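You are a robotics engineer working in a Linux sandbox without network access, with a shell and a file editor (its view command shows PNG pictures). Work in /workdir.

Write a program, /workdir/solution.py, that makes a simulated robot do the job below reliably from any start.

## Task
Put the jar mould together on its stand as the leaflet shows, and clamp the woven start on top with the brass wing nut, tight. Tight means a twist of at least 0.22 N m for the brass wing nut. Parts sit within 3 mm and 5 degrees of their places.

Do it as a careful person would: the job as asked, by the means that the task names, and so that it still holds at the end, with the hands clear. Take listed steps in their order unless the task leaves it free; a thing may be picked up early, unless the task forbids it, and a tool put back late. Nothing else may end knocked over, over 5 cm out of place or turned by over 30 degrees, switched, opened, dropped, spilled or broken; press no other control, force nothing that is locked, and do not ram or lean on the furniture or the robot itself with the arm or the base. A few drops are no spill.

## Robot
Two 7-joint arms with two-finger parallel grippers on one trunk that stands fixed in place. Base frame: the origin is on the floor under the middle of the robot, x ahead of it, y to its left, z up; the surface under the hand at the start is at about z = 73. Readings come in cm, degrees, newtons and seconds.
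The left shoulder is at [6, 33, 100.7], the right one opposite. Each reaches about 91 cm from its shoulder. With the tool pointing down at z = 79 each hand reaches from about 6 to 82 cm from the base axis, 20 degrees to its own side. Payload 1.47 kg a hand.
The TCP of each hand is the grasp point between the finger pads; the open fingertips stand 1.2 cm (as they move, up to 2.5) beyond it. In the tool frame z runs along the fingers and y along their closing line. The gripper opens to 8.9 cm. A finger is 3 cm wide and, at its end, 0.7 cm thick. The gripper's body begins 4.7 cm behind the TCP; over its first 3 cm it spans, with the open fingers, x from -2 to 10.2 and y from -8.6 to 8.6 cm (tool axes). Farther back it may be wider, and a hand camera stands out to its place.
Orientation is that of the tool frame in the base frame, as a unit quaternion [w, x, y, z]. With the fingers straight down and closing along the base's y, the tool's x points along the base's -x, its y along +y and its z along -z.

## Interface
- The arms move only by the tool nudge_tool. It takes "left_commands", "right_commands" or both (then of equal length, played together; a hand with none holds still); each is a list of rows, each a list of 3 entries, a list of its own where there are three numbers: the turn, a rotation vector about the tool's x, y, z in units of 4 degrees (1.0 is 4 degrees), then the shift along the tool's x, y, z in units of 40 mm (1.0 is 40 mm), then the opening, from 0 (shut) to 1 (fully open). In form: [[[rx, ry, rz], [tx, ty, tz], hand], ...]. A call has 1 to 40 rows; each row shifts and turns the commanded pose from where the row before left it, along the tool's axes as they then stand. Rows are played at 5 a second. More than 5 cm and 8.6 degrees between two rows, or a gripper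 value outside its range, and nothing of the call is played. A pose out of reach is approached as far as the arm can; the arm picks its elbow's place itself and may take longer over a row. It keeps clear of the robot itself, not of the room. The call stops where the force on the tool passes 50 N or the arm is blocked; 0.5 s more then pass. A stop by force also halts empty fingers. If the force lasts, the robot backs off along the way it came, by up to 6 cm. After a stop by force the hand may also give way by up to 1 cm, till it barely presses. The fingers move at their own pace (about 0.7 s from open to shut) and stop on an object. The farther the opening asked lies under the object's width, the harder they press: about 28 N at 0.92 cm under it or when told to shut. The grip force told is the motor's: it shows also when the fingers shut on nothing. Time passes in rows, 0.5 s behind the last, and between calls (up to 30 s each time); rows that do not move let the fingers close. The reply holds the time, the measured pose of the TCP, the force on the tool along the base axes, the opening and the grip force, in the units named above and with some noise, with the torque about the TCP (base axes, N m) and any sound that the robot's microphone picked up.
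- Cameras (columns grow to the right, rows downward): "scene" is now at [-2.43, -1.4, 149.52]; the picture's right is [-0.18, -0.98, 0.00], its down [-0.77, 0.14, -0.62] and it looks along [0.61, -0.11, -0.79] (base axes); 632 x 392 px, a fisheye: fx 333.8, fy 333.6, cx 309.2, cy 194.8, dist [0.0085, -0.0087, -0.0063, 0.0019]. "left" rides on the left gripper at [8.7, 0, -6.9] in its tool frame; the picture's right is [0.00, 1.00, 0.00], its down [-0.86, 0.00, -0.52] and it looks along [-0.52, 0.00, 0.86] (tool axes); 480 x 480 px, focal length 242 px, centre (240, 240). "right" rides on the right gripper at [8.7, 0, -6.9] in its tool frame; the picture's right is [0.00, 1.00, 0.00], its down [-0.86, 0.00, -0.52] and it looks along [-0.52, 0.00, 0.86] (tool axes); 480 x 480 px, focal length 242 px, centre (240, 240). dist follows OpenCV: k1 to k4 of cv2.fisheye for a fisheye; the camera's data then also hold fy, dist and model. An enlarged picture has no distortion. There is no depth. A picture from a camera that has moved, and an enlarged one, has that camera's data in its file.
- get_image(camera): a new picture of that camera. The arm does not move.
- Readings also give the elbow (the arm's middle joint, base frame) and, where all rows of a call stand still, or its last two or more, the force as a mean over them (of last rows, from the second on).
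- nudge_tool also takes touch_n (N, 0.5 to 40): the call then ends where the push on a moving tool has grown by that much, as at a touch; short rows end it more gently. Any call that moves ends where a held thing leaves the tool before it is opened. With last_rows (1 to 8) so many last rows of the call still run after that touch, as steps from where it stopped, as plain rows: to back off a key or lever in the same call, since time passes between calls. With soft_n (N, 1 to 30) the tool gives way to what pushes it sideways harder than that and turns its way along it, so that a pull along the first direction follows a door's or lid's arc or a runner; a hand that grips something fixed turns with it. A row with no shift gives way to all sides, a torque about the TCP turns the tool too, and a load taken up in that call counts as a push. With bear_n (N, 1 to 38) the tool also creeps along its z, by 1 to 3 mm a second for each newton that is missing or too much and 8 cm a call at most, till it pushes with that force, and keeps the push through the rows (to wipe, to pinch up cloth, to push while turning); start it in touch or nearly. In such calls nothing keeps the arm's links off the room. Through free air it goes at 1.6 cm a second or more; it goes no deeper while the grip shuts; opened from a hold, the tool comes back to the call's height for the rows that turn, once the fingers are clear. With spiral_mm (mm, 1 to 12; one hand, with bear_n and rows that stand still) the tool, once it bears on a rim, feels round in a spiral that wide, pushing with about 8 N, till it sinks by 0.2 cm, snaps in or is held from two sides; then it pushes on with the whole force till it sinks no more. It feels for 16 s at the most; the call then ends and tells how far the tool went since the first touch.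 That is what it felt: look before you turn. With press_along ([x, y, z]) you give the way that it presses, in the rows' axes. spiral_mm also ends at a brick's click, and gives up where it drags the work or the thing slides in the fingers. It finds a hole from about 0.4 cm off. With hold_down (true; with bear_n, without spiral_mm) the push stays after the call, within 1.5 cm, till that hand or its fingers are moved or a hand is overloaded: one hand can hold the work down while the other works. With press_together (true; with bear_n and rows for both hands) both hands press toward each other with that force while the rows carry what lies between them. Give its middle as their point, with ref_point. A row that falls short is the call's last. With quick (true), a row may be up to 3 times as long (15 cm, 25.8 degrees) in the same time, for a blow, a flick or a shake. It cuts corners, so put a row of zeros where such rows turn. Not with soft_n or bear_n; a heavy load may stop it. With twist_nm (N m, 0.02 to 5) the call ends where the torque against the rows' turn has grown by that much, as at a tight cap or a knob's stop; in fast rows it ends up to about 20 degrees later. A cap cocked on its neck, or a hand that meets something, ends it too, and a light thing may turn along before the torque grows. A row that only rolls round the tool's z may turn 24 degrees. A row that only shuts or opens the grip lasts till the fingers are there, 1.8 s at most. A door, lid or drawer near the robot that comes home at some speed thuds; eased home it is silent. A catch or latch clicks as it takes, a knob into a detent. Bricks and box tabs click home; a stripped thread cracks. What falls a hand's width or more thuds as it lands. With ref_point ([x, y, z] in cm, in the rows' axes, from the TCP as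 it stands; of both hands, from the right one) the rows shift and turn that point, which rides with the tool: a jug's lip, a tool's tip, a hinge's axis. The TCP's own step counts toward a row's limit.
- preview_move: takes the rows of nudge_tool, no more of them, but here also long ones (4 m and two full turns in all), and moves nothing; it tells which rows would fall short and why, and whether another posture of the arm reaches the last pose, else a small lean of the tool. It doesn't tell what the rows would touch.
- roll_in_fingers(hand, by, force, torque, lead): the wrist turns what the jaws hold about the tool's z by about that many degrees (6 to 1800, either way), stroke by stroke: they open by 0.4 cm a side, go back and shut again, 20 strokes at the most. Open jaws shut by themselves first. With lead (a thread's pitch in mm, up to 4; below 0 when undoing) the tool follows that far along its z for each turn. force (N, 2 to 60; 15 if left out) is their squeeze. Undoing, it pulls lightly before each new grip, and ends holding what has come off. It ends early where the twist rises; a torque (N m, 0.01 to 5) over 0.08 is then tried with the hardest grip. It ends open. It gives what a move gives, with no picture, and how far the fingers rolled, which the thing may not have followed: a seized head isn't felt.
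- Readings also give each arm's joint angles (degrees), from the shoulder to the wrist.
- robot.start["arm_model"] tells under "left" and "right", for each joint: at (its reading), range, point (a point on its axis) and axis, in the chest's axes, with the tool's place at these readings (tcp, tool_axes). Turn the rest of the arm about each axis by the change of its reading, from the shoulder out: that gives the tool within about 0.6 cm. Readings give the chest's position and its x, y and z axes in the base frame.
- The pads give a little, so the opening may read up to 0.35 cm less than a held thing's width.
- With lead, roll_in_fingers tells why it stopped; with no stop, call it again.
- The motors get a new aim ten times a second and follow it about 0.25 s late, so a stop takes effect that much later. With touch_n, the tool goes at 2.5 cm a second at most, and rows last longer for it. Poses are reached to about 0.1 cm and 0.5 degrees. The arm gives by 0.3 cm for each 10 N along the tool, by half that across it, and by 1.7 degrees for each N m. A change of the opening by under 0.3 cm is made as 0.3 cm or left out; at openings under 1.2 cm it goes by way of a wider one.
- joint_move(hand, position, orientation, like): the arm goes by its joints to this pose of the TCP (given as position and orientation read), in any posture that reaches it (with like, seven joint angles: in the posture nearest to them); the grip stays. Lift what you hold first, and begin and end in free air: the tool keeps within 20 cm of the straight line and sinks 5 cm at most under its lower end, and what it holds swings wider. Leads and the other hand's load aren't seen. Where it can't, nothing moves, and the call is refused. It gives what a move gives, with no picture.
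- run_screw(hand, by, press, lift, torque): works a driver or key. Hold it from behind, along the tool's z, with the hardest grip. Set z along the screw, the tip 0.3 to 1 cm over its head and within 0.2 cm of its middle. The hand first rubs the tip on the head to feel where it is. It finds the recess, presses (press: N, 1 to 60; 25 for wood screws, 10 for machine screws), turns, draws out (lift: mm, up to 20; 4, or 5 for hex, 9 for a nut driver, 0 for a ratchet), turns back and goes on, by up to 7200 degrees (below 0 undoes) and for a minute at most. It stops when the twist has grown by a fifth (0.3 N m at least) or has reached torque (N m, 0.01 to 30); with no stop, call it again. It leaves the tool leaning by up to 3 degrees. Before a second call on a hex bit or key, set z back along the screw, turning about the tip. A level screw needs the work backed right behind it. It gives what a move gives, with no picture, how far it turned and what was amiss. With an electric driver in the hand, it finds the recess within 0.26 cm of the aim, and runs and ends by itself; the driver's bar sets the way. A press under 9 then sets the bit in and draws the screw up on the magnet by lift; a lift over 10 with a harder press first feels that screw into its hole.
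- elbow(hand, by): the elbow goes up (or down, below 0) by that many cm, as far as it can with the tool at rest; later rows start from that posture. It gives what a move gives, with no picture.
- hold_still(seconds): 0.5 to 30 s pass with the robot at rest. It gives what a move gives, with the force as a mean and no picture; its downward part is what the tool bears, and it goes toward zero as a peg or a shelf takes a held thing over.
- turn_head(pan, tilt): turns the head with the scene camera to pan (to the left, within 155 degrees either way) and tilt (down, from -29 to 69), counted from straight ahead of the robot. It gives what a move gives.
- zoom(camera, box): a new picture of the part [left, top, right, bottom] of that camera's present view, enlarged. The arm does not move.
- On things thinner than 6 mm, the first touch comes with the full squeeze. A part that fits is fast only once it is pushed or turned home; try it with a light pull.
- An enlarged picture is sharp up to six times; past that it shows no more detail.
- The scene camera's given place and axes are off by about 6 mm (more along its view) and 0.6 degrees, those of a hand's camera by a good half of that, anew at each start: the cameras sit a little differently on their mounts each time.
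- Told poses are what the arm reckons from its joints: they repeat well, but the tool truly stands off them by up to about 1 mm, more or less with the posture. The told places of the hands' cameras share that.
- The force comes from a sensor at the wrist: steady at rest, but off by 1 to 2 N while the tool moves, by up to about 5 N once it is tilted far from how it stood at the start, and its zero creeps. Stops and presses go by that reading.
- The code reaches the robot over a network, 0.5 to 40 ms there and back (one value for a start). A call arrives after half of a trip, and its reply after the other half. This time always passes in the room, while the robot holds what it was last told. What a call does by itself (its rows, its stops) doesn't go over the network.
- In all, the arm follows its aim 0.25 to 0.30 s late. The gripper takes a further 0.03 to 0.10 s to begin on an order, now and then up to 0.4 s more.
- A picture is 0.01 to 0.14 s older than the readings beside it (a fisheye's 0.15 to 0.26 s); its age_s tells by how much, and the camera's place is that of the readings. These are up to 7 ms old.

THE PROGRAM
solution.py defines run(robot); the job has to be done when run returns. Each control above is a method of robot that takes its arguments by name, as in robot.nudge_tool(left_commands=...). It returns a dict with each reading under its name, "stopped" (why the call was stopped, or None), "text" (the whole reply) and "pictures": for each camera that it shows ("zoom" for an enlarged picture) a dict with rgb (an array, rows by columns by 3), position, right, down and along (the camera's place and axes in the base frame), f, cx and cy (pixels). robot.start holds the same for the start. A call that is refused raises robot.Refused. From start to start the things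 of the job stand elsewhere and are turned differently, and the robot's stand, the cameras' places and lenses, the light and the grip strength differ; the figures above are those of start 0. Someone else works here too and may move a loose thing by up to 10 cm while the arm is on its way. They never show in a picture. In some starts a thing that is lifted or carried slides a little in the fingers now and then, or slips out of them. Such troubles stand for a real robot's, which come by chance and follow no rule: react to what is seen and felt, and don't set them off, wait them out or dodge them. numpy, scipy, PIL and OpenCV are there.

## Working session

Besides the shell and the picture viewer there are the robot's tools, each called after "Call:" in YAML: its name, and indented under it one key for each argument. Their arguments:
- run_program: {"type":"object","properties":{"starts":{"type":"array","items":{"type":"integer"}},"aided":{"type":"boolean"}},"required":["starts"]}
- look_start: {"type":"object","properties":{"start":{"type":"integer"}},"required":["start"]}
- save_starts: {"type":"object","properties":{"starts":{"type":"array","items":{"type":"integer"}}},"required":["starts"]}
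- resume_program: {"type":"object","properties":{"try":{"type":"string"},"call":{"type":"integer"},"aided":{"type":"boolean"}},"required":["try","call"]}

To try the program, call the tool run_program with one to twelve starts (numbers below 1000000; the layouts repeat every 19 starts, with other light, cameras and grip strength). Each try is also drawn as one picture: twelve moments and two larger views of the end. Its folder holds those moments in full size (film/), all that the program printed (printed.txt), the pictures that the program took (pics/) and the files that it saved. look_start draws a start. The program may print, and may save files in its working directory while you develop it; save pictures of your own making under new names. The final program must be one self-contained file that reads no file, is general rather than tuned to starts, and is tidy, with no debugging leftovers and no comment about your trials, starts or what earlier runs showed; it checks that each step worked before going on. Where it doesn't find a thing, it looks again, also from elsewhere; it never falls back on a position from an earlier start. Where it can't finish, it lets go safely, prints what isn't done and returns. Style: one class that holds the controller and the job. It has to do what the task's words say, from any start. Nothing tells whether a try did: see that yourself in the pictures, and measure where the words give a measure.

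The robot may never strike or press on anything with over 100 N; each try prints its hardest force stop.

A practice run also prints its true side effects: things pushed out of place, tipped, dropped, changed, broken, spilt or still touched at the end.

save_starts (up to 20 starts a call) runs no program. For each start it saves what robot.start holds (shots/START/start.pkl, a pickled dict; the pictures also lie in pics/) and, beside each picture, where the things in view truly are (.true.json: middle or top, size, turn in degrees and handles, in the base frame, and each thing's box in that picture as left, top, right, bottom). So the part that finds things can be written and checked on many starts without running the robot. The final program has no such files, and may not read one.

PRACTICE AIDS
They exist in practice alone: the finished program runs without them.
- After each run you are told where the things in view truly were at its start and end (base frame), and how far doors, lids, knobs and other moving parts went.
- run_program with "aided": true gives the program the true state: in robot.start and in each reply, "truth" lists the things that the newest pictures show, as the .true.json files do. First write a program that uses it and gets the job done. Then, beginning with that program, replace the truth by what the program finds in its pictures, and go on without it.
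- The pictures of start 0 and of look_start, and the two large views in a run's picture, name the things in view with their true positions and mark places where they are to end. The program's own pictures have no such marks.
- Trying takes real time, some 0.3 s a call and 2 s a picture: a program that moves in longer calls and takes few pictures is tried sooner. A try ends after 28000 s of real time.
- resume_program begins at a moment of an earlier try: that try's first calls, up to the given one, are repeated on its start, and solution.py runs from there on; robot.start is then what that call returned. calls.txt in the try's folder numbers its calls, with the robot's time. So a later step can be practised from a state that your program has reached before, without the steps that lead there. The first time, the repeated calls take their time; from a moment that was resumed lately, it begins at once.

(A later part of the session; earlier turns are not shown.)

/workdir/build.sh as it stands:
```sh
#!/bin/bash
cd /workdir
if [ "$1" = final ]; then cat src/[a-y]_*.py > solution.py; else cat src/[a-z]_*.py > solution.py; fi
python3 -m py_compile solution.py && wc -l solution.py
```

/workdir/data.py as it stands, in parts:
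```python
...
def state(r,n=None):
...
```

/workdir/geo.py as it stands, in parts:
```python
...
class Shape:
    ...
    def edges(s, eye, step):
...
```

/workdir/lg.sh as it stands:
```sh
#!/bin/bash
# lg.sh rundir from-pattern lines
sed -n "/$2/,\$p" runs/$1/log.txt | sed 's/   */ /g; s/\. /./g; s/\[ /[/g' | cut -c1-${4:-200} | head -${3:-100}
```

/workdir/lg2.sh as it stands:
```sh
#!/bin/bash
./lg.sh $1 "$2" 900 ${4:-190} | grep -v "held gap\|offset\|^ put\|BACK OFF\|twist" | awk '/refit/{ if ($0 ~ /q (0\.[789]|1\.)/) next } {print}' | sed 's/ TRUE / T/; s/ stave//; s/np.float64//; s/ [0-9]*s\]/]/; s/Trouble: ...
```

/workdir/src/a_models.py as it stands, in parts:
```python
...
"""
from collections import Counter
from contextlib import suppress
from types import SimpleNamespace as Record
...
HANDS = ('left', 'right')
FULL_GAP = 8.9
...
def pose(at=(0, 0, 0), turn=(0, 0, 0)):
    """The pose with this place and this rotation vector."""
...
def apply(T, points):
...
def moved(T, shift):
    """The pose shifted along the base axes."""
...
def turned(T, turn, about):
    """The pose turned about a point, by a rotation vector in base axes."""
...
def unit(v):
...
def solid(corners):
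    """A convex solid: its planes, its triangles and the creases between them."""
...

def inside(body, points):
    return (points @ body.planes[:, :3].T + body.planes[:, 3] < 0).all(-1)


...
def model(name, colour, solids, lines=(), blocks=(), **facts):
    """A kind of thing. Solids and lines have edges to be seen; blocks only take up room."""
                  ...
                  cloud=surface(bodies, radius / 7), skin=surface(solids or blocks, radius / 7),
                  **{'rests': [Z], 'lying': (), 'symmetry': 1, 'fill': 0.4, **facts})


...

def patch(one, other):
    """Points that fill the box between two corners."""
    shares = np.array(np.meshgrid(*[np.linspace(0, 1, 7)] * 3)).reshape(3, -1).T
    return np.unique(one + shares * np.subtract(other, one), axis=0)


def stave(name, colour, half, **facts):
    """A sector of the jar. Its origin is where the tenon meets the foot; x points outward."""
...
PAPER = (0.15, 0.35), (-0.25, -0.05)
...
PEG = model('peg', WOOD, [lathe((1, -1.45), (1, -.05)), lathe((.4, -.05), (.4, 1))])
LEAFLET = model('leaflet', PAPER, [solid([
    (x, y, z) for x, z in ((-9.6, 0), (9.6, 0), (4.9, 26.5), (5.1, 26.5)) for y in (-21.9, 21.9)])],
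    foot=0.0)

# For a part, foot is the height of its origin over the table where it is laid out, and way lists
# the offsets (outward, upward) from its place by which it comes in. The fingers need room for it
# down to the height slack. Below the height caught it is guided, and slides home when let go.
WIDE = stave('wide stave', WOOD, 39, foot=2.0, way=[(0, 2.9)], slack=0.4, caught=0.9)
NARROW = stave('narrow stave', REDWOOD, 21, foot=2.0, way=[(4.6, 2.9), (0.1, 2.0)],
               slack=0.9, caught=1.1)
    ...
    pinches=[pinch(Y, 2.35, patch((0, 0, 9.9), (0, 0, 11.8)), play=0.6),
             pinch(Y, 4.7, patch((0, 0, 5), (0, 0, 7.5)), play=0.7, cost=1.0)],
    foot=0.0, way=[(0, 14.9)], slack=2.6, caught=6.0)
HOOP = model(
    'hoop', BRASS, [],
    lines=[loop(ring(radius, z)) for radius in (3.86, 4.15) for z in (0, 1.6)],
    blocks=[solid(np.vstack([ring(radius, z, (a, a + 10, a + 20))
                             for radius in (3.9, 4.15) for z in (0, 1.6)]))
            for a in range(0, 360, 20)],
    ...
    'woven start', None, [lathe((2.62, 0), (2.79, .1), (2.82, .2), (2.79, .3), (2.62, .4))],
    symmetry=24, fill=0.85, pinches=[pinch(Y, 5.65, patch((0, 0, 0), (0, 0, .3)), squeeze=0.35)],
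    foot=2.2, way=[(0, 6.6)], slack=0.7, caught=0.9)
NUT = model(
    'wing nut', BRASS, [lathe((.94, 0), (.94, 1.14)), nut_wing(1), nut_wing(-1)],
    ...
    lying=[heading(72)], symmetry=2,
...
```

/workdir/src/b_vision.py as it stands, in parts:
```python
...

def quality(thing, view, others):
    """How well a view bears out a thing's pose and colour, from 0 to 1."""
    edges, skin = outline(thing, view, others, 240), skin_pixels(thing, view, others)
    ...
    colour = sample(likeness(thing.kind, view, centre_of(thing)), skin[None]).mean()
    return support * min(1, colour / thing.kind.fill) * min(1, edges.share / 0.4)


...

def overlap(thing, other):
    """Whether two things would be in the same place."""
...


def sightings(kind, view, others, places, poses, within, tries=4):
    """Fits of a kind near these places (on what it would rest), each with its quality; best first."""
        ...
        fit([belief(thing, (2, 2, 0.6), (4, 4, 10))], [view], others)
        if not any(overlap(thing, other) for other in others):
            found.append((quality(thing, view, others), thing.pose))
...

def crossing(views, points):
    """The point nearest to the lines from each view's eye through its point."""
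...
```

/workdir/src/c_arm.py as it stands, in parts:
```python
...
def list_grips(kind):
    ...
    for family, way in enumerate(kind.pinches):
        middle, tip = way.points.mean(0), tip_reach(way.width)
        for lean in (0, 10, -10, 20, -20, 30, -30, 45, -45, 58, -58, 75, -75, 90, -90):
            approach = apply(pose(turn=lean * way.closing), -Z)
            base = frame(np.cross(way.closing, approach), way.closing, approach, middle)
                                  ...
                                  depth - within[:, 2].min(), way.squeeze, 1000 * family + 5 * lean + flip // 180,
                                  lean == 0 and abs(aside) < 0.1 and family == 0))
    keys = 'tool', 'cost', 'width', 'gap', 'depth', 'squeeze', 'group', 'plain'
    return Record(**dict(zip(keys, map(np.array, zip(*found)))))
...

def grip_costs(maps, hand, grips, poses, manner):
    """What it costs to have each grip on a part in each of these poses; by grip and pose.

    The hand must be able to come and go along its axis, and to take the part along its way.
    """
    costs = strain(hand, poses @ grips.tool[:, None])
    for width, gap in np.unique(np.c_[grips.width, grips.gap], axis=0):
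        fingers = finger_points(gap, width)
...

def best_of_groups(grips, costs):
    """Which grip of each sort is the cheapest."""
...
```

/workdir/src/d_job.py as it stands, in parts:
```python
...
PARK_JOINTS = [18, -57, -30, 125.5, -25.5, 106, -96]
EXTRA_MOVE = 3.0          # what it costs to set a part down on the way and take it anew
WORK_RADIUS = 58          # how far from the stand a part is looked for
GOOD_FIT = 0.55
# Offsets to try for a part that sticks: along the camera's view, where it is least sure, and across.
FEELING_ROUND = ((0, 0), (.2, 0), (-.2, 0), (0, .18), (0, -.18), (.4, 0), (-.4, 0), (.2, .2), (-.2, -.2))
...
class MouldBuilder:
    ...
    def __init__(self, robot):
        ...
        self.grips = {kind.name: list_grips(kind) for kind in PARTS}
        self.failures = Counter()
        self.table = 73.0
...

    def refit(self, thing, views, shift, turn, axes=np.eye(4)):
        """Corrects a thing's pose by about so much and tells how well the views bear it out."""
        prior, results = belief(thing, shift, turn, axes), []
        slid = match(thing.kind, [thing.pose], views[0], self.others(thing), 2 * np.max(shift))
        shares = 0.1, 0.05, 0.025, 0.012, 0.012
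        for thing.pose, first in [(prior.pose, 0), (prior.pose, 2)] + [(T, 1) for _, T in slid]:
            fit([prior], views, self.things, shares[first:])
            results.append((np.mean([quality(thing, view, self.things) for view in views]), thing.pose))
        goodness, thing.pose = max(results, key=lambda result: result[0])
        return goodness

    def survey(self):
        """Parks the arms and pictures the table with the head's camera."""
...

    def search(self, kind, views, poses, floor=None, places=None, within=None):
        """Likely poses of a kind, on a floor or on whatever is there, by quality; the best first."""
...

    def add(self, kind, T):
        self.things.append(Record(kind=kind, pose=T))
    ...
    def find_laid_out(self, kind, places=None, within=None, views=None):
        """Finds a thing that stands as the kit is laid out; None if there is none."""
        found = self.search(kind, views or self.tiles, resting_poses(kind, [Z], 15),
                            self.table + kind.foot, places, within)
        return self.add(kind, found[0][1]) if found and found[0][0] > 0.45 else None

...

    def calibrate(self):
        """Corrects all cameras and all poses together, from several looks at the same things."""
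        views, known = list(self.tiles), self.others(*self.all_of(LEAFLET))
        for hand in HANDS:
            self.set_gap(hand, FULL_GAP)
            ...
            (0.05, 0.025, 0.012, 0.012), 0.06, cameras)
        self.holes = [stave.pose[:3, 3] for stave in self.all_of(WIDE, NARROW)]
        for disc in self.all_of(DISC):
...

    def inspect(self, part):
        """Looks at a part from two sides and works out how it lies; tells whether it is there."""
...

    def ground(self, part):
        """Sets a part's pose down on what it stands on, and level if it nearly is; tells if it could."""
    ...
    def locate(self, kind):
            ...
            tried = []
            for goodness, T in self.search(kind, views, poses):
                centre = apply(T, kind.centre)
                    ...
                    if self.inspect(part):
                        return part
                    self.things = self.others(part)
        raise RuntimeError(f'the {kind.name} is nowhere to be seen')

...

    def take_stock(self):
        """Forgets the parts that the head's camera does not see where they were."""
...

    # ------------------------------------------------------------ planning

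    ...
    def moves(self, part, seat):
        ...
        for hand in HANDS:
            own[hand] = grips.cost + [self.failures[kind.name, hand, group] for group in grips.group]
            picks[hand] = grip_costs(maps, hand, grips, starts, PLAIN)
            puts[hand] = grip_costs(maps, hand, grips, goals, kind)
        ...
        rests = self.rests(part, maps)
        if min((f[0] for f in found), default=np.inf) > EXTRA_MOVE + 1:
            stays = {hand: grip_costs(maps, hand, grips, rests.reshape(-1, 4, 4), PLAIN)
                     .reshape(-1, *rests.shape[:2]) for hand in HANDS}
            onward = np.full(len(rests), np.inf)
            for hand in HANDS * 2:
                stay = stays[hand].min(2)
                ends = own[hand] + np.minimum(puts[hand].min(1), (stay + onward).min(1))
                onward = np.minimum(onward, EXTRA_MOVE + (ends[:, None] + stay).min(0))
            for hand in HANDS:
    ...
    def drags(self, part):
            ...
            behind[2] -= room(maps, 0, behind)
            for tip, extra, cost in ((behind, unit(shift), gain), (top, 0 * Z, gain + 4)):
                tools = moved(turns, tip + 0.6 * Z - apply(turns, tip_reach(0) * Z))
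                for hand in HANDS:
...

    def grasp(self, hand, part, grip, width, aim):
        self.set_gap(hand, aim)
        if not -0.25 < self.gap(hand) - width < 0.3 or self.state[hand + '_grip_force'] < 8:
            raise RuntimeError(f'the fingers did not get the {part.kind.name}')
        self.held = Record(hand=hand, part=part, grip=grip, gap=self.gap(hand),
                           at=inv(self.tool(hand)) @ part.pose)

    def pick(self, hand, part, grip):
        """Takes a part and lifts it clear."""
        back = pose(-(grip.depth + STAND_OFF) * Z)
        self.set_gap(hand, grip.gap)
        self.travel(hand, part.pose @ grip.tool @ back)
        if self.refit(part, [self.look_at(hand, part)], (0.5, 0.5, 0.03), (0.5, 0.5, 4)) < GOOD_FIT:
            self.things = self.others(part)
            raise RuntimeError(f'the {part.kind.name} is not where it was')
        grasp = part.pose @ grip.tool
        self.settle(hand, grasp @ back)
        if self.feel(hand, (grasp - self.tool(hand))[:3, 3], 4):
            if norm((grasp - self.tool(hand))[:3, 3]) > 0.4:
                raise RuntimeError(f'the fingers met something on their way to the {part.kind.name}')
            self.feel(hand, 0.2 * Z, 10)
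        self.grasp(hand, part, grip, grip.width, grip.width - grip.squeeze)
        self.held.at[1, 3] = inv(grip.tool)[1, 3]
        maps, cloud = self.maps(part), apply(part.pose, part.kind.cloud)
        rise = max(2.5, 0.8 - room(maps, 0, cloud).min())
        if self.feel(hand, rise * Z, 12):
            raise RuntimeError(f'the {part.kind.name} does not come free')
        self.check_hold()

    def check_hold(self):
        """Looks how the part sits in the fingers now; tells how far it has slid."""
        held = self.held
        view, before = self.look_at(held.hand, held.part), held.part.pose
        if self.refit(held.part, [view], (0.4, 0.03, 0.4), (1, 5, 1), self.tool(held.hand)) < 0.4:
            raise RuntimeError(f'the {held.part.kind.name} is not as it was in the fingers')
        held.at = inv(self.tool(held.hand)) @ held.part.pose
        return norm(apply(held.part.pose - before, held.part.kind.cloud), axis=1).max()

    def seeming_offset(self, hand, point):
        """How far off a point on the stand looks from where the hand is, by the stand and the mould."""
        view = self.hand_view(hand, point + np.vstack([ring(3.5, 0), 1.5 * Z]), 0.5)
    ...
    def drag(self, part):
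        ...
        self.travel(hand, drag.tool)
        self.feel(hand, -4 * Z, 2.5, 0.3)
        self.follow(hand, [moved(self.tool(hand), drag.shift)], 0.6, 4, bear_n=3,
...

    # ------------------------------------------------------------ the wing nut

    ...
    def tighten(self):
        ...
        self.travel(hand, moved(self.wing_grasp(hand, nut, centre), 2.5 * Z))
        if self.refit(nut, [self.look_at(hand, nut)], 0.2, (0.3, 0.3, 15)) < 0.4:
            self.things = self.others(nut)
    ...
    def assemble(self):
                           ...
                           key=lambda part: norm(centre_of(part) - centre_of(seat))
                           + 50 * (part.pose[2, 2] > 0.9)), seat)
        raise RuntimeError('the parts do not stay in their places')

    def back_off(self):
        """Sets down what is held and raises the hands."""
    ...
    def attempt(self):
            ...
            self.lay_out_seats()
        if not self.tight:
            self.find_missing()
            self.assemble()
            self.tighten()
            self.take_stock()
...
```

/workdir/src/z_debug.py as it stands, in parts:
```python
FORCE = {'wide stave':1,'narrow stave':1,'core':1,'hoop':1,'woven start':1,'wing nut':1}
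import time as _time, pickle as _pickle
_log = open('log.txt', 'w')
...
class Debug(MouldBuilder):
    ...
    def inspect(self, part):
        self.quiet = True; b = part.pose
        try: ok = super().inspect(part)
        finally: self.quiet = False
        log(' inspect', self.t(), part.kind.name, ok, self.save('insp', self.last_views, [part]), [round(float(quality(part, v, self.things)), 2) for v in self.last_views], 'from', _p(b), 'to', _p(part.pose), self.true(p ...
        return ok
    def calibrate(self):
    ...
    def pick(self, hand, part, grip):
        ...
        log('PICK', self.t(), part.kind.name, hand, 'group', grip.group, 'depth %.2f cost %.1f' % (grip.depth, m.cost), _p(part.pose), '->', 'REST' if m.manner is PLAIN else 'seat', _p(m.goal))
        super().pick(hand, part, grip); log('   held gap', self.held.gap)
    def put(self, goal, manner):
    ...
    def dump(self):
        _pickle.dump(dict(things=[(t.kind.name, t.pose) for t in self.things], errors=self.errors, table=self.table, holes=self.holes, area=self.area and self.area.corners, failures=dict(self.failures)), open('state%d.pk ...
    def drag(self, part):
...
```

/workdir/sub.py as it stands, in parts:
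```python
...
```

```bash
cd /workdir && A=runs/029_start2; B=runs/029_start4; python3 mont.py /tmp/m.png 3 0.75 $A/d041* $A/d043* $A/d085* $B/d010* $B/d012* $B/d025*; ./lg2.sh 029_start4 "PICK .549" 60 | grep -v "slipped\|FORCED" | tail -42
```

```text
PICK [613] narrow right group -49 depth 1.40 cost 1.6 (58.94,-43.46,75.02) yaw179 -> seat (54.05,-13.17,76.47) yaw90
 stop [633] row 4 (right changed 1.36 [53.96 -13.11 77.87]
 stop [637] row 5 (right changed 1.36 [53.73 -13.1 77.79]
PICK [647] narrow right group -50 depth 1.53 cost 1.5 (58.91,-52.97,75.02) yaw179 -> seat (57.32,-18.88,76.46) yaw-30
 inspect [674] narrow True d084 [0.92, 0.95] from (62.19,-26.76,74.27) z(0.83,-0.55,-0.01) x(0.52,0.77,0.36) to (62.02,-26.66,74.41) z(0.83,-0.56,-0.01) x(0.52,0.77,0.37) T[6
PICK [675] narrow right group 1626 depth 2.67 cost 13.5 (62.02,-26.66,74.41) z(0.83,-0.56,-0.01) x(0.52,0.77,0.37) -> REST (58.94,-43.46,75.02) yaw180
 stop [690] row 12 (right change 3.81 [58.96 -43.5 74.88]
PICK [694] narrow right group 50 depth 1.40 cost 1.7 (58.97,-43.57,74.9) yaw-180 -> seat (57.32,-18.88,76.46) yaw-30
 stop [713] row 4 (right changed 1.36 [57.5 -19.77.97]
 stop [718] row 4 (right changed 1.36 [57.42 -19.17 77.82]
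PICK [729] narrow left group 50 depth 1.53 cost 2.4 (59.19,19.22,75.13) yaw30 -> seat (50.74,-18.86,76.47) yaw-150
 inspect [754] core True d098 [0.8, 0.86] from (40.89,-21.15,73.02) yaw1 to (40.76,-20.64,73.04) yaw20 T[40.7, -20.6, 78.9] yaw 55.0 tilt 0
 inspect [760] narrow True d099 [0.88, 0.92] from (45.85,-28.88,74.35) z(-0.87,-0.49,0.01) x(0,0.01,1) to (45.81,-28.94,74.45) z(-0.87,-0.49,0) x(0,-0.01,1) T[41.3, -31.5, 74
PICK [761] narrow right group 3451 depth 1.13 cost 12.7 (45.81,-28.94,74.45) z(-0.87,-0.49,0) x(0,-0.01,1) -> REST (33.48,-10.61,74.37) z(0.87,0.5,0) x(0,0,1)
 stop [774] row 12 (right change 4.32 [33.48 -10.62 74.38]
PICK [780] narrow left group 1151 depth 1.19 cost 7.3 (33.41,-10.7,74.59) z(0.87,0.5,-0.03) x(0.03,0.01,1) -> seat (50.74,-18.86,76.47) yaw-150
PICK [806] core right group 0 depth 1.98 cost 0.9 (40.76,-20.64,73.04) yaw-100 -> seat (54.03,-16.97,76.47) yaw-120
 SOUND [817] ['heard: thud']
 MOVED [818] round mould core [39.1, -21.1, 76.7] [38.2, -18.0, 75.4] 90
 inspect [830] core True d111 [0.9, 0.92] from (32.27,-19.18,75.99) z(0.97,0.23,-0.03) x(0.03,-0.01,1) to (32.45,-19.42,75.49) z(0.97,0.24,-0.01) x(0.06,-0.22,0.97) T[38.2, -18.0, 
PICK [832] core left group -450 depth 3.20 cost 8.8 (32.45,-19.42,75.49) z(0.97,0.24,-0.01) x(0.06,-0.28,-0.96) -> REST (51.92,21,75.37) z(-1,0,0) x(0,0,-1)
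 stop [847] row 12 (left changed 2.35 [51.96 20.97 75.47]
PICK [853] core right group -290 depth 2.01 cost 5.4 (51.86,20.82,75.48) z(-1,0,-0.01) x(0.01,0,-1) -> seat (54.03,-16.97,76.47) yaw-30
 refit [862] d117 q 0.47 d [0.14 0.03 -0.43] [-0.2 -3.4 1.5] at [51.93 20.97 77.8 ] T[45.8, 20.8, 76.5] yaw 97.0 tilt 76
 refit [864] d118 q 0.41 d [1.81 -1.03 -0.02] [0.1 -0.6 -0.2] at [55.99 -18.09 91.24] T[56.5, -18.5, 98.5] yaw -84.0 tilt 41
 stop [869] row 31 (right change 2.21 [54.19 -17.82.79]
 refit [871] d120 q 0.29 d [0.1 -0.06 0.01] [-0.6 -0.8 0.] at [54.36 -17.91.45] T[55.8, -17.9, 100.3] yaw -96.0 tilt 64
## the core is not as it was in the fingers.
SET ASIDE [871]
 refit [874] d121 q 0.35 d [-0.19 0.01 -0.08] [0.1 2.5 0.4] at [51.85 21.06 77.98] T[45.2, 21.0, 78.0] yaw 118.0 tilt 56
 stop [876] row 22 (right change 2.21 [52.02 20.99 72.87]
 inspect [895] core True d122 [0.89, 0.88] from (52.02,20.99,72.87) z(-1,0,0) x(0,0,-1) to (52.13,20.94,75.43) z(-1,0.03,0) x(0,-0.23,0.97) T[46.1, 21.0, 75.4] yaw 89.0 tilt 90
PICK [898] core right group 290 depth 2.01 cost 5.4 (52.13,20.94,75.43) z(-1,0.03,0) x(0,0.03,1) -> seat (54.03,-16.97,76.47) yaw150
 MOVED [916] round mould core [54.0, -17.0, 83.7] [53.9, -17.0, 82.3] 0
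 refit [918] d127 q 0.57 d [-0.18 -0.06 -0.07] [0.2 -0.1 -0.] at [53.86 -17.01 76.4 ] T[53.9, -17.0, 82.3] yaw -75.0 tilt 0
PICK [919] hoop right group 0 depth 1.60 cost 0.8 (37.19,6.28,73.03) yaw-124 -> seat (54.04,-16.97,86.47) yaw-120
 SOUND [929] ['heard: thud']
 inspect [944] hoop True d130 [0.97, 0.96] from (40.73,-1.59,72.95) yaw-2 to (40.56,-1.68,73.06) yaw-2 T[40.5, -1.6, 73.8] yaw 66.0 tilt 0
PICK [947] hoop left group 50 depth 1.73 cost 1.1 (40.56,-1.68,73.06) yaw118 -> seat (54.04,-16.97,86.47) yaw150
 stop [961] row 18 (left changed 8.3 [53.92 -16.97 86.33]
PICK [967] woven start right group 0 depth 1.10 cost 0.8 (43,-36.88,75.22) yaw90 -> seat (54.04,-16.97,88.22) yaw-120
 gap 5.61 5.1 [42.92 -36.96 76.68]
```

View /tmp/m.png

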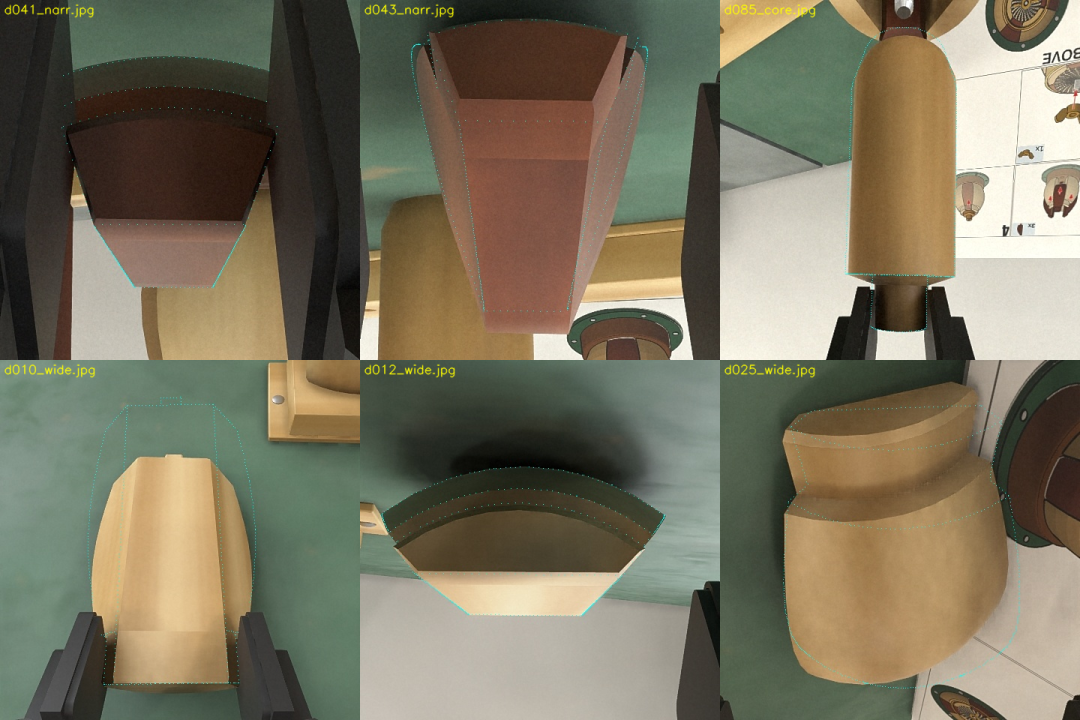

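```bash
cd /workdir && cp -r src src_029 && python3 - <<'E'
from sub import *
# models
between('a',"LEAFLET = model(","# For a part, foot","""LEAFLET = model('leaflet', PAPER, [solid([
    (x, y, z) for x, z in ((-9.6, 0), (-9.6, .4), (5.5, 26.45), (9.6, 0)) for y in (-21, 21)])], foot=0.0)

""")
sub('a',"'symmetry': 1, 'fill': 0.4, **facts})","'symmetry': 1, 'fill': 0.4, 'clarity': 1.0,\n                     'weight': 0.1, **facts})")
sub('a',"WOOD, 39, foot=2.0, way=[(0, 2.9)], slack=0.4, caught=0.9)","WOOD, 39, weight=1.2, foot=2.0, way=[(0, 2.9)], slack=0.4, caught=0.9)")
sub('a',"REDWOOD, 21, foot=2.0,","REDWOOD, 21, weight=0.65, foot=2.0,")
sub('a',"    foot=0.0, way=[(0, 14.9)]","    weight=1.2, foot=0.0, way=[(0, 14.9)]")
sub('a',"symmetry=24, fill=0.85, pinches","symmetry=24, fill=0.85, clarity=0.78,\n    pinches")
sub('a',"patch((0, 0, 5), (0, 0, 7.5))","patch((0, 0, 4.5), (0, 0, 7))")
# vision
sub('b','''def quality(thing, view, others):
    """How well a view bears out a thing's pose and colour, from 0 to 1."""''','''def quality(thing, view, others, trust=0.0):
    """How well a view bears out a thing's pose and, as far as that is not trusted, its colour; 0 to 1."""''')
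sub('b',"    return support * min(1, colour / thing.kind.fill) * min(1, edges.share / 0.4)","""    return np.prod(np.minimum(1, [support / thing.kind.clarity, trust + colour / thing.kind.fill,
                                  edges.share / 0.4]))""")
between('b',"def overlap(","def sightings(",'''def clashes(thing, others):
    """Whether a thing would be in the same place as one of the others."""
    centre, kind = centre_of(thing), thing.kind
    sunk = np.zeros(len(kind.cloud), bool)
    for other in others:
        if other.kind.colour is kind.colour and norm(centre_of(other) - centre) < 1.2:
            return True
        if norm(centre_of(other) - centre) < other.kind.radius + kind.radius:
            points = apply(inv(other.pose) @ thing.pose, kind.cloud)
            sunk |= np.any([inside(body, points, 0.7) for body in other.kind.bodies], axis=0)
    return sunk.mean() > 0.15


''')
sub('b',"if not any(overlap(thing, other) for other in others):","if not clashes(thing, others):")
sub('a','''def inside(body, points):
    return (points @ body.planes[:, :3].T + body.planes[:, 3] < 0).all(-1)''','''def inside(body, points, depth=0.0):
    return (points @ body.planes[:, :3].T + body.planes[:, 3] < -depth).all(-1)''')
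between('b',"def crossing(",None,'''def in_depth(kind, T, view, other_view, others):
    """Slides a pose along one view's line of sight to where it suits another view."""
    centre = apply(T, kind.centre)
    ray = unit(centre - eye_of(view)[:3, 3])
    for _, slid in match(kind, [T], other_view, others, 5):
        point = apply(slid, kind.centre)
        other_ray = unit(point - eye_of(other_view)[:3, 3])
        across = ray - other_ray * (ray @ other_ray)
        return moved(T, ray * ((point - centre) @ across) / (across @ across + 0.01))
    return T


def tipped(kind, T):
    """The pose tipped about its middle in many directions, by less and by more."""
    turns = unit(patch((-1, -1, -1), (1, 1, 1), 3))
    return [turned(T, angle * turn, apply(T, kind.centre)) for angle in (11, 24) for turn in turns]
''')
sub('a','''def patch(one, other):''','''def patch(one, other, count=7):''')
sub('a',"np.linspace(0, 1, 7)] * 3","np.linspace(0, 1, count)] * 3")
# arm
sub('c',"def grip_costs(maps, hand, grips, poses, manner):","def grip_costs(maps, hand, grips, poses, manner):")
sub('c',"""    costs = strain(hand, poses @ grips.tool[:, None])
""","""    costs = strain(hand, poses @ grips.tool[:, None]) + (grips.sag @ poses[:, 2, :3].T / 3) ** 2
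""")
sub('c','''    The hand must be able to come and go along its axis, and to take the part along its way.
''','''    The hand must be able to come and go along its axis, and to take the part along its way. The
    part's weight should not swing it round between the pads.
''')
sub('c',"""lean == 0 and abs(aside) < 0.1 and family == 0))""","""lean == 0 and abs(aside) < 0.1 and family == 0, sag))""")
sub('c',"'group', 'plain'","'group', 'plain', 'sag'")
sub('c',"""        middle, tip = way.points.mean(0), tip_reach(way.width)
""","""        middle, tip = way.points.mean(0), tip_reach(way.width)
        sag = kind.weight * np.cross(way.closing, cloud.mean(0) - middle)
""")
# job
sub('d',"GOOD_FIT = 0.55\n","FAIR_FIT, GOOD_FIT, SURE_FIT = 0.45, 0.6, 0.8\n")
between('d',"    def refit(","    def survey(",'''    def refit(self, thing, views, shift, turn, axes=np.eye(4)):
        """Corrects a thing's pose by about so much and tells how well the views bear it out."""
        prior, results = belief(thing, shift, turn, axes), []
        slid = match(thing.kind, [thing.pose], views[0], self.others(thing), 2 * np.max(shift))
        shares = 0.1, 0.05, 0.025, 0.012, 0.012
        for thing.pose, first in [(prior.pose, 0), (prior.pose, 2)] + [(T, 1) for _, T in slid]:
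            fit([prior], views, self.things, shares[first:])
            results.append((np.mean([quality(thing, view, self.things, 0.7) for view in views]), thing.pose))
        goodness, thing.pose = max(results, key=lambda result: result[0])
        return goodness

''')
sub('d',"if found and found[0][0] > 0.45 else None","if found and found[0][0] > FAIR_FIT else None")
sub('d',"""        self.holes = [stave.pose""","""        self.level(leaflets)
        fit([belief(leaflet, (3, 3, 0.01), (0.01, 0.01, 10)) for leaflet in leaflets], views, self.things,
            (0.2, 0.2, 0.1, 0.05, 0.025))
        self.holes = [stave.pose""")
sub('d',"""        views, known = list(self.tiles), self.others(*self.all_of(LEAFLET))
""","""        views, leaflets = list(self.tiles), self.all_of(LEAFLET)
        known = self.others(*leaflets)
""")
between('d',"    def inspect(","    def ground(",'''    def rate(self, part, views):
        """Fits a part's pose to the views; 0 if it cannot lie so, else how well the best two agree."""
        fit([belief(part, 1, 10)], views, self.things, (0.15, 0.1, 0.05, 0.025, 0.012))
        cloud = apply(part.pose, part.kind.cloud)
        if (cloud[:, 2].min() < self.table - 1 or clashes(part, self.others(part))
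                or room(self.maps(part), 0, cloud).min() > 2):
            return 0.0
        return np.mean(sorted(quality(part, view, self.things) for view in views)[-2:])

    def explain(self, part, views):
        """Tries ever more unusual poses until one suits the views; tells how well the best does."""
        kind, others, centre = part.kind, self.others(part), centre_of(part)
        pairs = [(views[-1], views[-2]), (views[-2], views[-1])]
        ranking = [(self.rate(part, views), part.pose)]
        for stage in range(4):
            for view, other_view in pairs if ranking[0][0] < 0.92 else ():
                if stage:
                    guesses = [guess for _, T in ranking[:4 - stage]
                               for guess in match(kind, tipped(kind, T), view, others, 1.5)[:2]]
                else:
                    poses = resting_poses(kind, kind.rests, 15)
                    guesses = self.search(kind, [view], poses, others, places=[centre])[:4]
                    guesses += [guess for guess in self.search(kind, [view], poses, others)
                                if norm(apply(guess[1], kind.centre) - centre) < 2 * kind.radius + 4][:2]
                for _, T in guesses:
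                    for part.pose in (T, in_depth(kind, T, view, other_view, others)):
                        ranking.append((self.rate(part, views), part.pose))
                ranking.sort(key=lambda entry: -entry[0])
            if not 0.3 < ranking[0][0] < SURE_FIT:
                break
        goodness, part.pose = ranking[0]
        return goodness

    def inspect(self, part):
        """Looks at a part from several sides and works out how it lies; forgets it if it is not there."""
        hand = min(HANDS, key=lambda hand: norm(SHOULDER[hand] - centre_of(part)))
        self.set_gap(hand, FULL_GAP)
        views, goodness = [], 0
        for _ in self.go_round(hand, part, 2 * part.kind.radius + 18, 4):
            views.append(self.hand_view(hand, centre_of(part)[None], part.kind.radius + 4))
            if len(views) > 1:
                goodness = self.explain(part, views)
                if not 0.3 < goodness < SURE_FIT:
                    break
        if goodness < GOOD_FIT:
            self.things = self.others(part)
        elif self.ground(part):
            self.refit(part, views, (0.3, 0.3, 0.01), (0.2, 0.2, 3))
        return goodness >= GOOD_FIT

''')
between('d',"    def search(","    def add(",'''    def search(self, kind, views, poses, others, floor=None, places=None, within=None):
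        """Likely poses of a kind, on a floor or on whatever is there, by quality; the best first."""
        height = np.mean([apply(T, kind.centre)[2] for T in poses])
        maps, found = height_maps(others, self.table), []
        for view in views:
            points = places or [
                ray_point(view, spot, floor + height) if floor else landing(view, spot, maps, height)
                for spot in coloured_spots(kind, view, others, self.area, 5)]
            here = [np.append(point[:2], floor or max(point[2] - height, self.table))
                    for point in points if most_central(views, point) is view]
            found += sightings(kind, view, others, here, poses, within or 0.5 * kind.radius + 2.5)
        return sorted(found, key=lambda f: -f[0])

''')
sub('d',"resting_poses(kind, [Z], 15),\n","resting_poses(kind, [Z], 15), self.things,\n")
sub('d',"in self.search(kind, views, poses):","in self.search(kind, views, poses, self.things):")
sub('d',"""                        return part
                    self.things = self.others(part)
""","""                        return part
""")
between('d',"    def take_stock(","    # ------------------------------------------------------------ planning",'''    def check_parts(self, parts, views):
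        """Inspects those of the parts that should be in plain view and are not seen where they were."""
        for part in parts:
            others, qualities = self.others(part), []
            for view in views:
                if outline(part, view, others, 100).share > 0.35:
                    trial = Record(kind=part.kind, pose=part.pose)
                    fit([belief(trial, 0.1, 1)], [view], others, (0.025, 0.012))
                    qualities.append(quality(trial, view, others, 0.3))
            if max(qualities, default=1) < 0.5:
                self.inspect(part)

    def check_mould(self):
        """Looks from two sides whether the seated parts are still in their places."""
        seated = [part for part in self.all_of(*PARTS) if self.is_seated(part)]
        hand = min(HANDS, key=lambda hand: norm(self.tool(hand)[:3, 3] - centre_of(self.stand)))
        if seated:
            self.set_gap(hand, FULL_GAP)
            self.check_parts(seated, [self.look_at(hand, self.stand)
                                      for _ in self.go_round(hand, self.stand, 30, 2)])

    def take_stock(self):
        self.survey()
        self.check_parts(self.all_of(*PARTS), self.tiles)

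''')
sub('d',"""            stays = {hand: grip_costs(maps, hand, grips, rests.reshape(-1, 4, 4), PLAIN)
                     .reshape(-1, *rests.shape[:2]) for hand in HANDS}
            onward = np.full(len(rests), np.inf)
""","""            stays = {hand: grip_costs(maps, hand, grips, rests.reshape(-1, 4, 4), PLAIN)
                     .reshape(-1, *rests.shape[:2]) for hand in HANDS}
            places = apply(rests[:, 0], kind.centre)
            extra = EXTRA_MOVE + sum(norm(places - centre_of(end), axis=1) for end in (part, seat)) / 40
            onward = np.full(len(rests), np.inf)
""")
sub('d',"np.minimum(onward, EXTRA_MOVE + (ends","np.minimum(onward, extra + (ends")
sub('d',"EXTRA_MOVE = 3.0 ","EXTRA_MOVE = 2.2 ")
sub('d',"> EXTRA_MOVE + 1:","> EXTRA_MOVE + 2:")
sub('d',"""            own[hand] = grips.cost + [self.failures[kind.name, hand, group] for group in grips.group]
""","""            own[hand] = grips.cost + sum(
                (grips.group == group) + 1.0 * (abs(grips.group - group) < 200)
                for failed, by, group in self.failures if failed is kind and by == hand)
""")
sub('d',"self.failures = Counter()","self.failures = []")
sub('a',"from collections import Counter\n","")
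sub('d',"""            for tip, extra, cost in ((behind, unit(shift), gain), (top, 0 * Z, gain + 4)):
""","""            off_table = not inside(self.area, behind * (1, 1, 0) + self.table * Z - 2 * unit(shift))
            for tip, extra, cost in ((behind, unit(shift), gain), (top, 0 * Z, gain + 4))[off_table:]:
""")
between('d',"    def grasp(","    def seeming_offset(",'''    def grasp(self, hand, part, grip, width, aim):
        self.set_gap(hand, aim)
        if self.state[hand + '_grip_force'] < 10:
            self.set_gap(hand, aim - 0.35)
        if not -0.25 < self.gap(hand) - width < 0.3 or self.state[hand + '_grip_force'] < 8:
            raise RuntimeError(f'the fingers did not get the {part.kind.name}')
        self.held = Record(hand=hand, part=part, grip=grip, gap=self.gap(hand), origin=self.tool(hand),
                           at=inv(self.tool(hand)) @ part.pose)

    def pick(self, hand, part, grip):
        """Takes a part and lifts it clear."""
        back = pose(-(grip.depth + STAND_OFF) * Z)
        self.set_gap(hand, grip.gap)
        self.travel(hand, part.pose @ grip.tool @ back)
        if self.refit(part, [self.look_at(hand, part)], (0.5, 0.5, 0.03), (0.5, 0.5, 4)) < GOOD_FIT:
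            self.things = self.others(part)
            raise RuntimeError(f'the {part.kind.name} is not where it was')
        grasp = part.pose @ grip.tool
        self.settle(hand, grasp @ back)
        if self.feel(hand, (grasp - self.tool(hand))[:3, 3], 4):
            if norm((grasp - self.tool(hand))[:3, 3]) > 0.4:
                raise RuntimeError(f'the fingers met something on their way to the {part.kind.name}')
            self.feel(hand, 0.2 * Z, 10)
        self.grasp(hand, part, grip, grip.width, grip.width - grip.squeeze)
        self.held.at[1, 3] = inv(grip.tool)[1, 3]
        if self.feel(hand, lift_from(self.maps(part), part) * Z, 12):
            raise RuntimeError(f'the {part.kind.name} does not come free')
        self.check_hold()

    def check_hold(self):
        """Looks how the part sits in the fingers now: it may have slid, or swung between the pads."""
        hand, part, before = self.held.hand, self.held.part, self.held.part.pose
        tool = self.tool(hand)
        best = self.refit(part, [self.look_at(hand, part)], (0.4, 0.03, 0.4), (1, 5, 1), tool), part.pose
        if best[0] < 0.7:
            view, pads = self.look_at(hand, part, 0.6 * part.kind.radius), apply(tool, 1.2 * Z)
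            swung = [turned(before, angle * tool[:3, 1], pads) for angle in range(-84, 85, 6)]
            for _, part.pose in match(part.kind, swung, view, self.others(part), 0.7)[:3]:
                goodness = self.refit(part, [view], (0.4, 0.1, 0.4), (3, 5, 3), tool) - 0.1
                best = max(best, (goodness, part.pose), key=lambda entry: entry[0])
        goodness, part.pose = best
        self.held.at = inv(tool) @ part.pose
        if goodness < FAIR_FIT:
            raise RuntimeError(f'the {part.kind.name} is not as it was in the fingers')

''')
sub('c','''def best_of_groups(''','''def lift_from(maps, part):
    """How far up a part has to go to be clear of what it stands in."""
    return max(2.5, 0.8 - room(maps, 0, apply(part.pose, part.kind.cloud)).min())


def best_of_groups(''')
between('d',"        self.feel(hand, -4 * Z, 2.5, 0.3)","    # ------------------------------------------------------------ the wing nut",'''        if not self.feel(hand, -3.2 * Z, 2.5, 0.3):
            raise RuntimeError(f'the fingertips touch nothing at the {part.kind.name}')
        self.follow(hand, [moved(self.tool(hand), drag.shift)], 0.6, 4, bear_n=3, touch_n=15,
                    press_along=(-self.tool(hand)[2, :3]).tolist())
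        self.feel(hand, 6 * Z, 10)
        part.pose = moved(part.pose, 0.8 * drag.shift)
        self.inspect(part)

    def set_aside(self):
        """Puts down what is held, by touch: on the open table if it can, else where it came from."""
        hand, part, maps = self.held.hand, self.held.part, self.maps(self.held.part)
        self.feel(hand, lift_from(maps, part) * Z, 12)
        spots = self.free_spots(part.kind.radius, maps) + (part.kind.radius + 2) * Z
        tools = np.array([moved(turned(self.tool(hand), angle * Z, centre_of(part)), spot - centre_of(part))
                          for spot in spots for angle in range(0, 360, 30)])
        costs = strain(hand, tools) + distance(coordinates(hand, tools),
                                               coordinates(hand, self.tool(hand))) / 20
        costs[~is_free(maps, 1, hand, tools, finger_points(FULL_GAP, 0))] = np.inf
        for tool in [*tools[costs.argsort()[:4]], moved(self.held.origin, 3 * Z)]:
            with suppress(RuntimeError):
                self.travel(hand, tool)
                break
            if not self.held:
                return
        self.feel(hand, (self.table - self.tool(hand)[2, 3]) * Z, 3)
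        self.release()
        self.inspect(part)

    def can_make(self, move, part):
        """Whether there is a way for a move, and the arm can follow it."""
        maps, grip = self.maps(part), move.grip
        gate = moved(move.goal, offset_from(move.goal, move.manner.way[0]))
        lifted = moved(move.start, lift_from(maps, part) * Z)
        if find_route(maps, move.hand, lifted @ grip.tool, gate @ grip.tool, grip.width,
                      apply(inv(grip.tool), part.kind.cloud), 1) is None:
            return False
        self.make_room_for(move.hand)
        return self.in_reach(move.hand, np.array([move.start, gate, move.goal]) @ grip.tool)

    def bring(self, part, seat):
        """Takes a part to its seat, or one move nearer to it."""
        move = next((move for move in self.moves(part, seat)[:25] if self.can_make(move, part)), None)
        if not move:
            return self.drag(part)
        self.failures.append((part.kind, move.hand, move.grip.group))
        part.pose = move.start
        self.pick(move.hand, part, move.grip)
        self.put(move.goal, move.manner)
        if move.manner is NUT:
            self.turn_nut(move.hand, ref_point=self.held.at[:3, 3].tolist())
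        self.release()
        if move.manner is not NUT:
            part.pose = move.goal
        spread = (0.3, 2) if move.manner is PLAIN else ((0.1, 0.1, 0.3), 0.7)
        goodness = self.refit(part, [self.look_at(move.hand, part)], *spread)
        if goodness < (SURE_FIT if move.manner is PLAIN else GOOD_FIT) and not self.inspect(part):
            raise RuntimeError(f'the {part.kind.name} is not where it was put')
        if self.sits(part, seat) and move.manner is not NUT:
            part.pose = move.goal
        self.failures.pop()

''')
sub('d',"""                           + 50 * (part.pose[2, 2] > 0.9)), seat)
""","""                           + 50 * (part.pose[2, 2] > 0.9)), seat)
            if seat.kind is HOOP:
                self.check_mould()
""")
sub('d',"""        if not self.tight:
            self.find_missing()
""","""        if not self.tight:
            self.check_mould()
            self.find_missing()
""")
sub('d',"(0.3, 0.3, 15)) < 0.4:","(0.3, 0.3, 15)) < FAIR_FIT:")
sub('z',"import time as _time","from collections import Counter\nimport time as _time")
sub('z',"failures=dict(self.failures))","failures=[(k.name, h, g) for k, h, g in self.failures])")
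sub('z',"self.quiet = True; b = part.pose","self.quiet = True; b = part.pose; self.dump()")
sub('z',"'held gap', self.held.gap)" if 0 else "log('   held gap', self.held.gap)","log('   held gap', self.held.gap, self.state[hand + '_grip_force'])")
sub('z',"""    def check_mould""" if 0 else "    def calibrate(self):","""    def explain(self, part, views):
        t = _time.process_time(); q = super().explain(part, views); self.explained = getattr(self, 'explained', '') + ' %.2f/%.0fs' % (q, _time.process_time() - t); return q
    def calibrate(self):""")
sub('z',"'from', _p(b), 'to'","getattr(self, 'explained', ''), 'from', b[:3, 3].round(0), 'to'")
sub('z',"self.true(part))\n        return ok","self.true(part)); self.explained = ''\n        return ok")
E
grep -n "failures\|\.search(\|Counter" t*.py | cut -c1-160; ./build.sh; cat t6.py
```

```text
t8.py:8:    f=B.search(DISC,B.tiles,resting_poses(DISC,[Z],15),75.2); d=B.add(DISC,f[0][1])
t9.py:10:    f=B.search(NUT,B.tiles,resting_poses(NUT,NUT.rests,15)); w=world(n)[-1]
1939 solution.py
from lib import *
class R: start={'left_finger_gap':8.9,'right_finger_gap':8.9}
B=MouldBuilder(R)
def setup(n):
    B.things=world(n); B.stand=B.things[0]; B.lay_out_seats(); B.holes=[s.pose[:3,3] for s in B.all_of(WIDE,NARROW)]; B.tiles=[None]
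    S=B.stand.pose[:3,3]
    B.add(LEAFLET,pose((S[0]+26,S[1],73)))
    sys.modules['lib'].shows_table=lambda v,p:(p[...,0]>S[0]-26)&(abs(p[...,1]-S[1])<50)
def desc(m,part):
    g=m.grip; a=m.start@g.tool; b=m.goal@g.tool
    return f"{part.kind.name[:3]}:{m.hand[0]}{g.group}{'*' if m.manner is PLAIN else ''}={m.cost:.1f}"
if __name__=='__main__':
  for n in map(int,sys.argv[1:]) if sys.argv[1:] else range(19):
    setup(n); out=[]; t=time.time(); tr=0
    for seat in B.seats:
        for k in range(4):
            loose=[p for p in B.all_of(seat.kind) if not B.is_seated(p)]
            part=min(loose,key=lambda p:norm(centre_of(p)-centre_of(seat)))
            ms=B.moves(part,seat)
            if not ms: out.append(part.kind.name+' NONE'); part.pose=seat.pose; break
            m=ms[0]; out.append(desc(m,part)); t1=time.time()
            g=m.grip; part.pose=m.start; back=pose(-(g.depth+STAND_OFF)*Z)
            if find_route(B.maps(),m.hand,PARK[m.hand],m.start@g.tool@back,g.gap,np.zeros((0,3)),3) is None: out[-1]+='!in'
            gate=moved(m.goal,offset_from(m.goal,m.manner.way[0]))
            if find_route(B.maps(part),m.hand,moved(m.start@g.tool,2.5*Z),gate@g.tool,g.width,apply(inv(g.tool),part.kind.cloud),2) is None: out[-1]+='!carry'
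            tr+=time.time()-t1; part.pose=m.goal
            if m.manner is not PLAIN: break
    print(n,round(time.time()-t),round(tr),' '.join(out))
```

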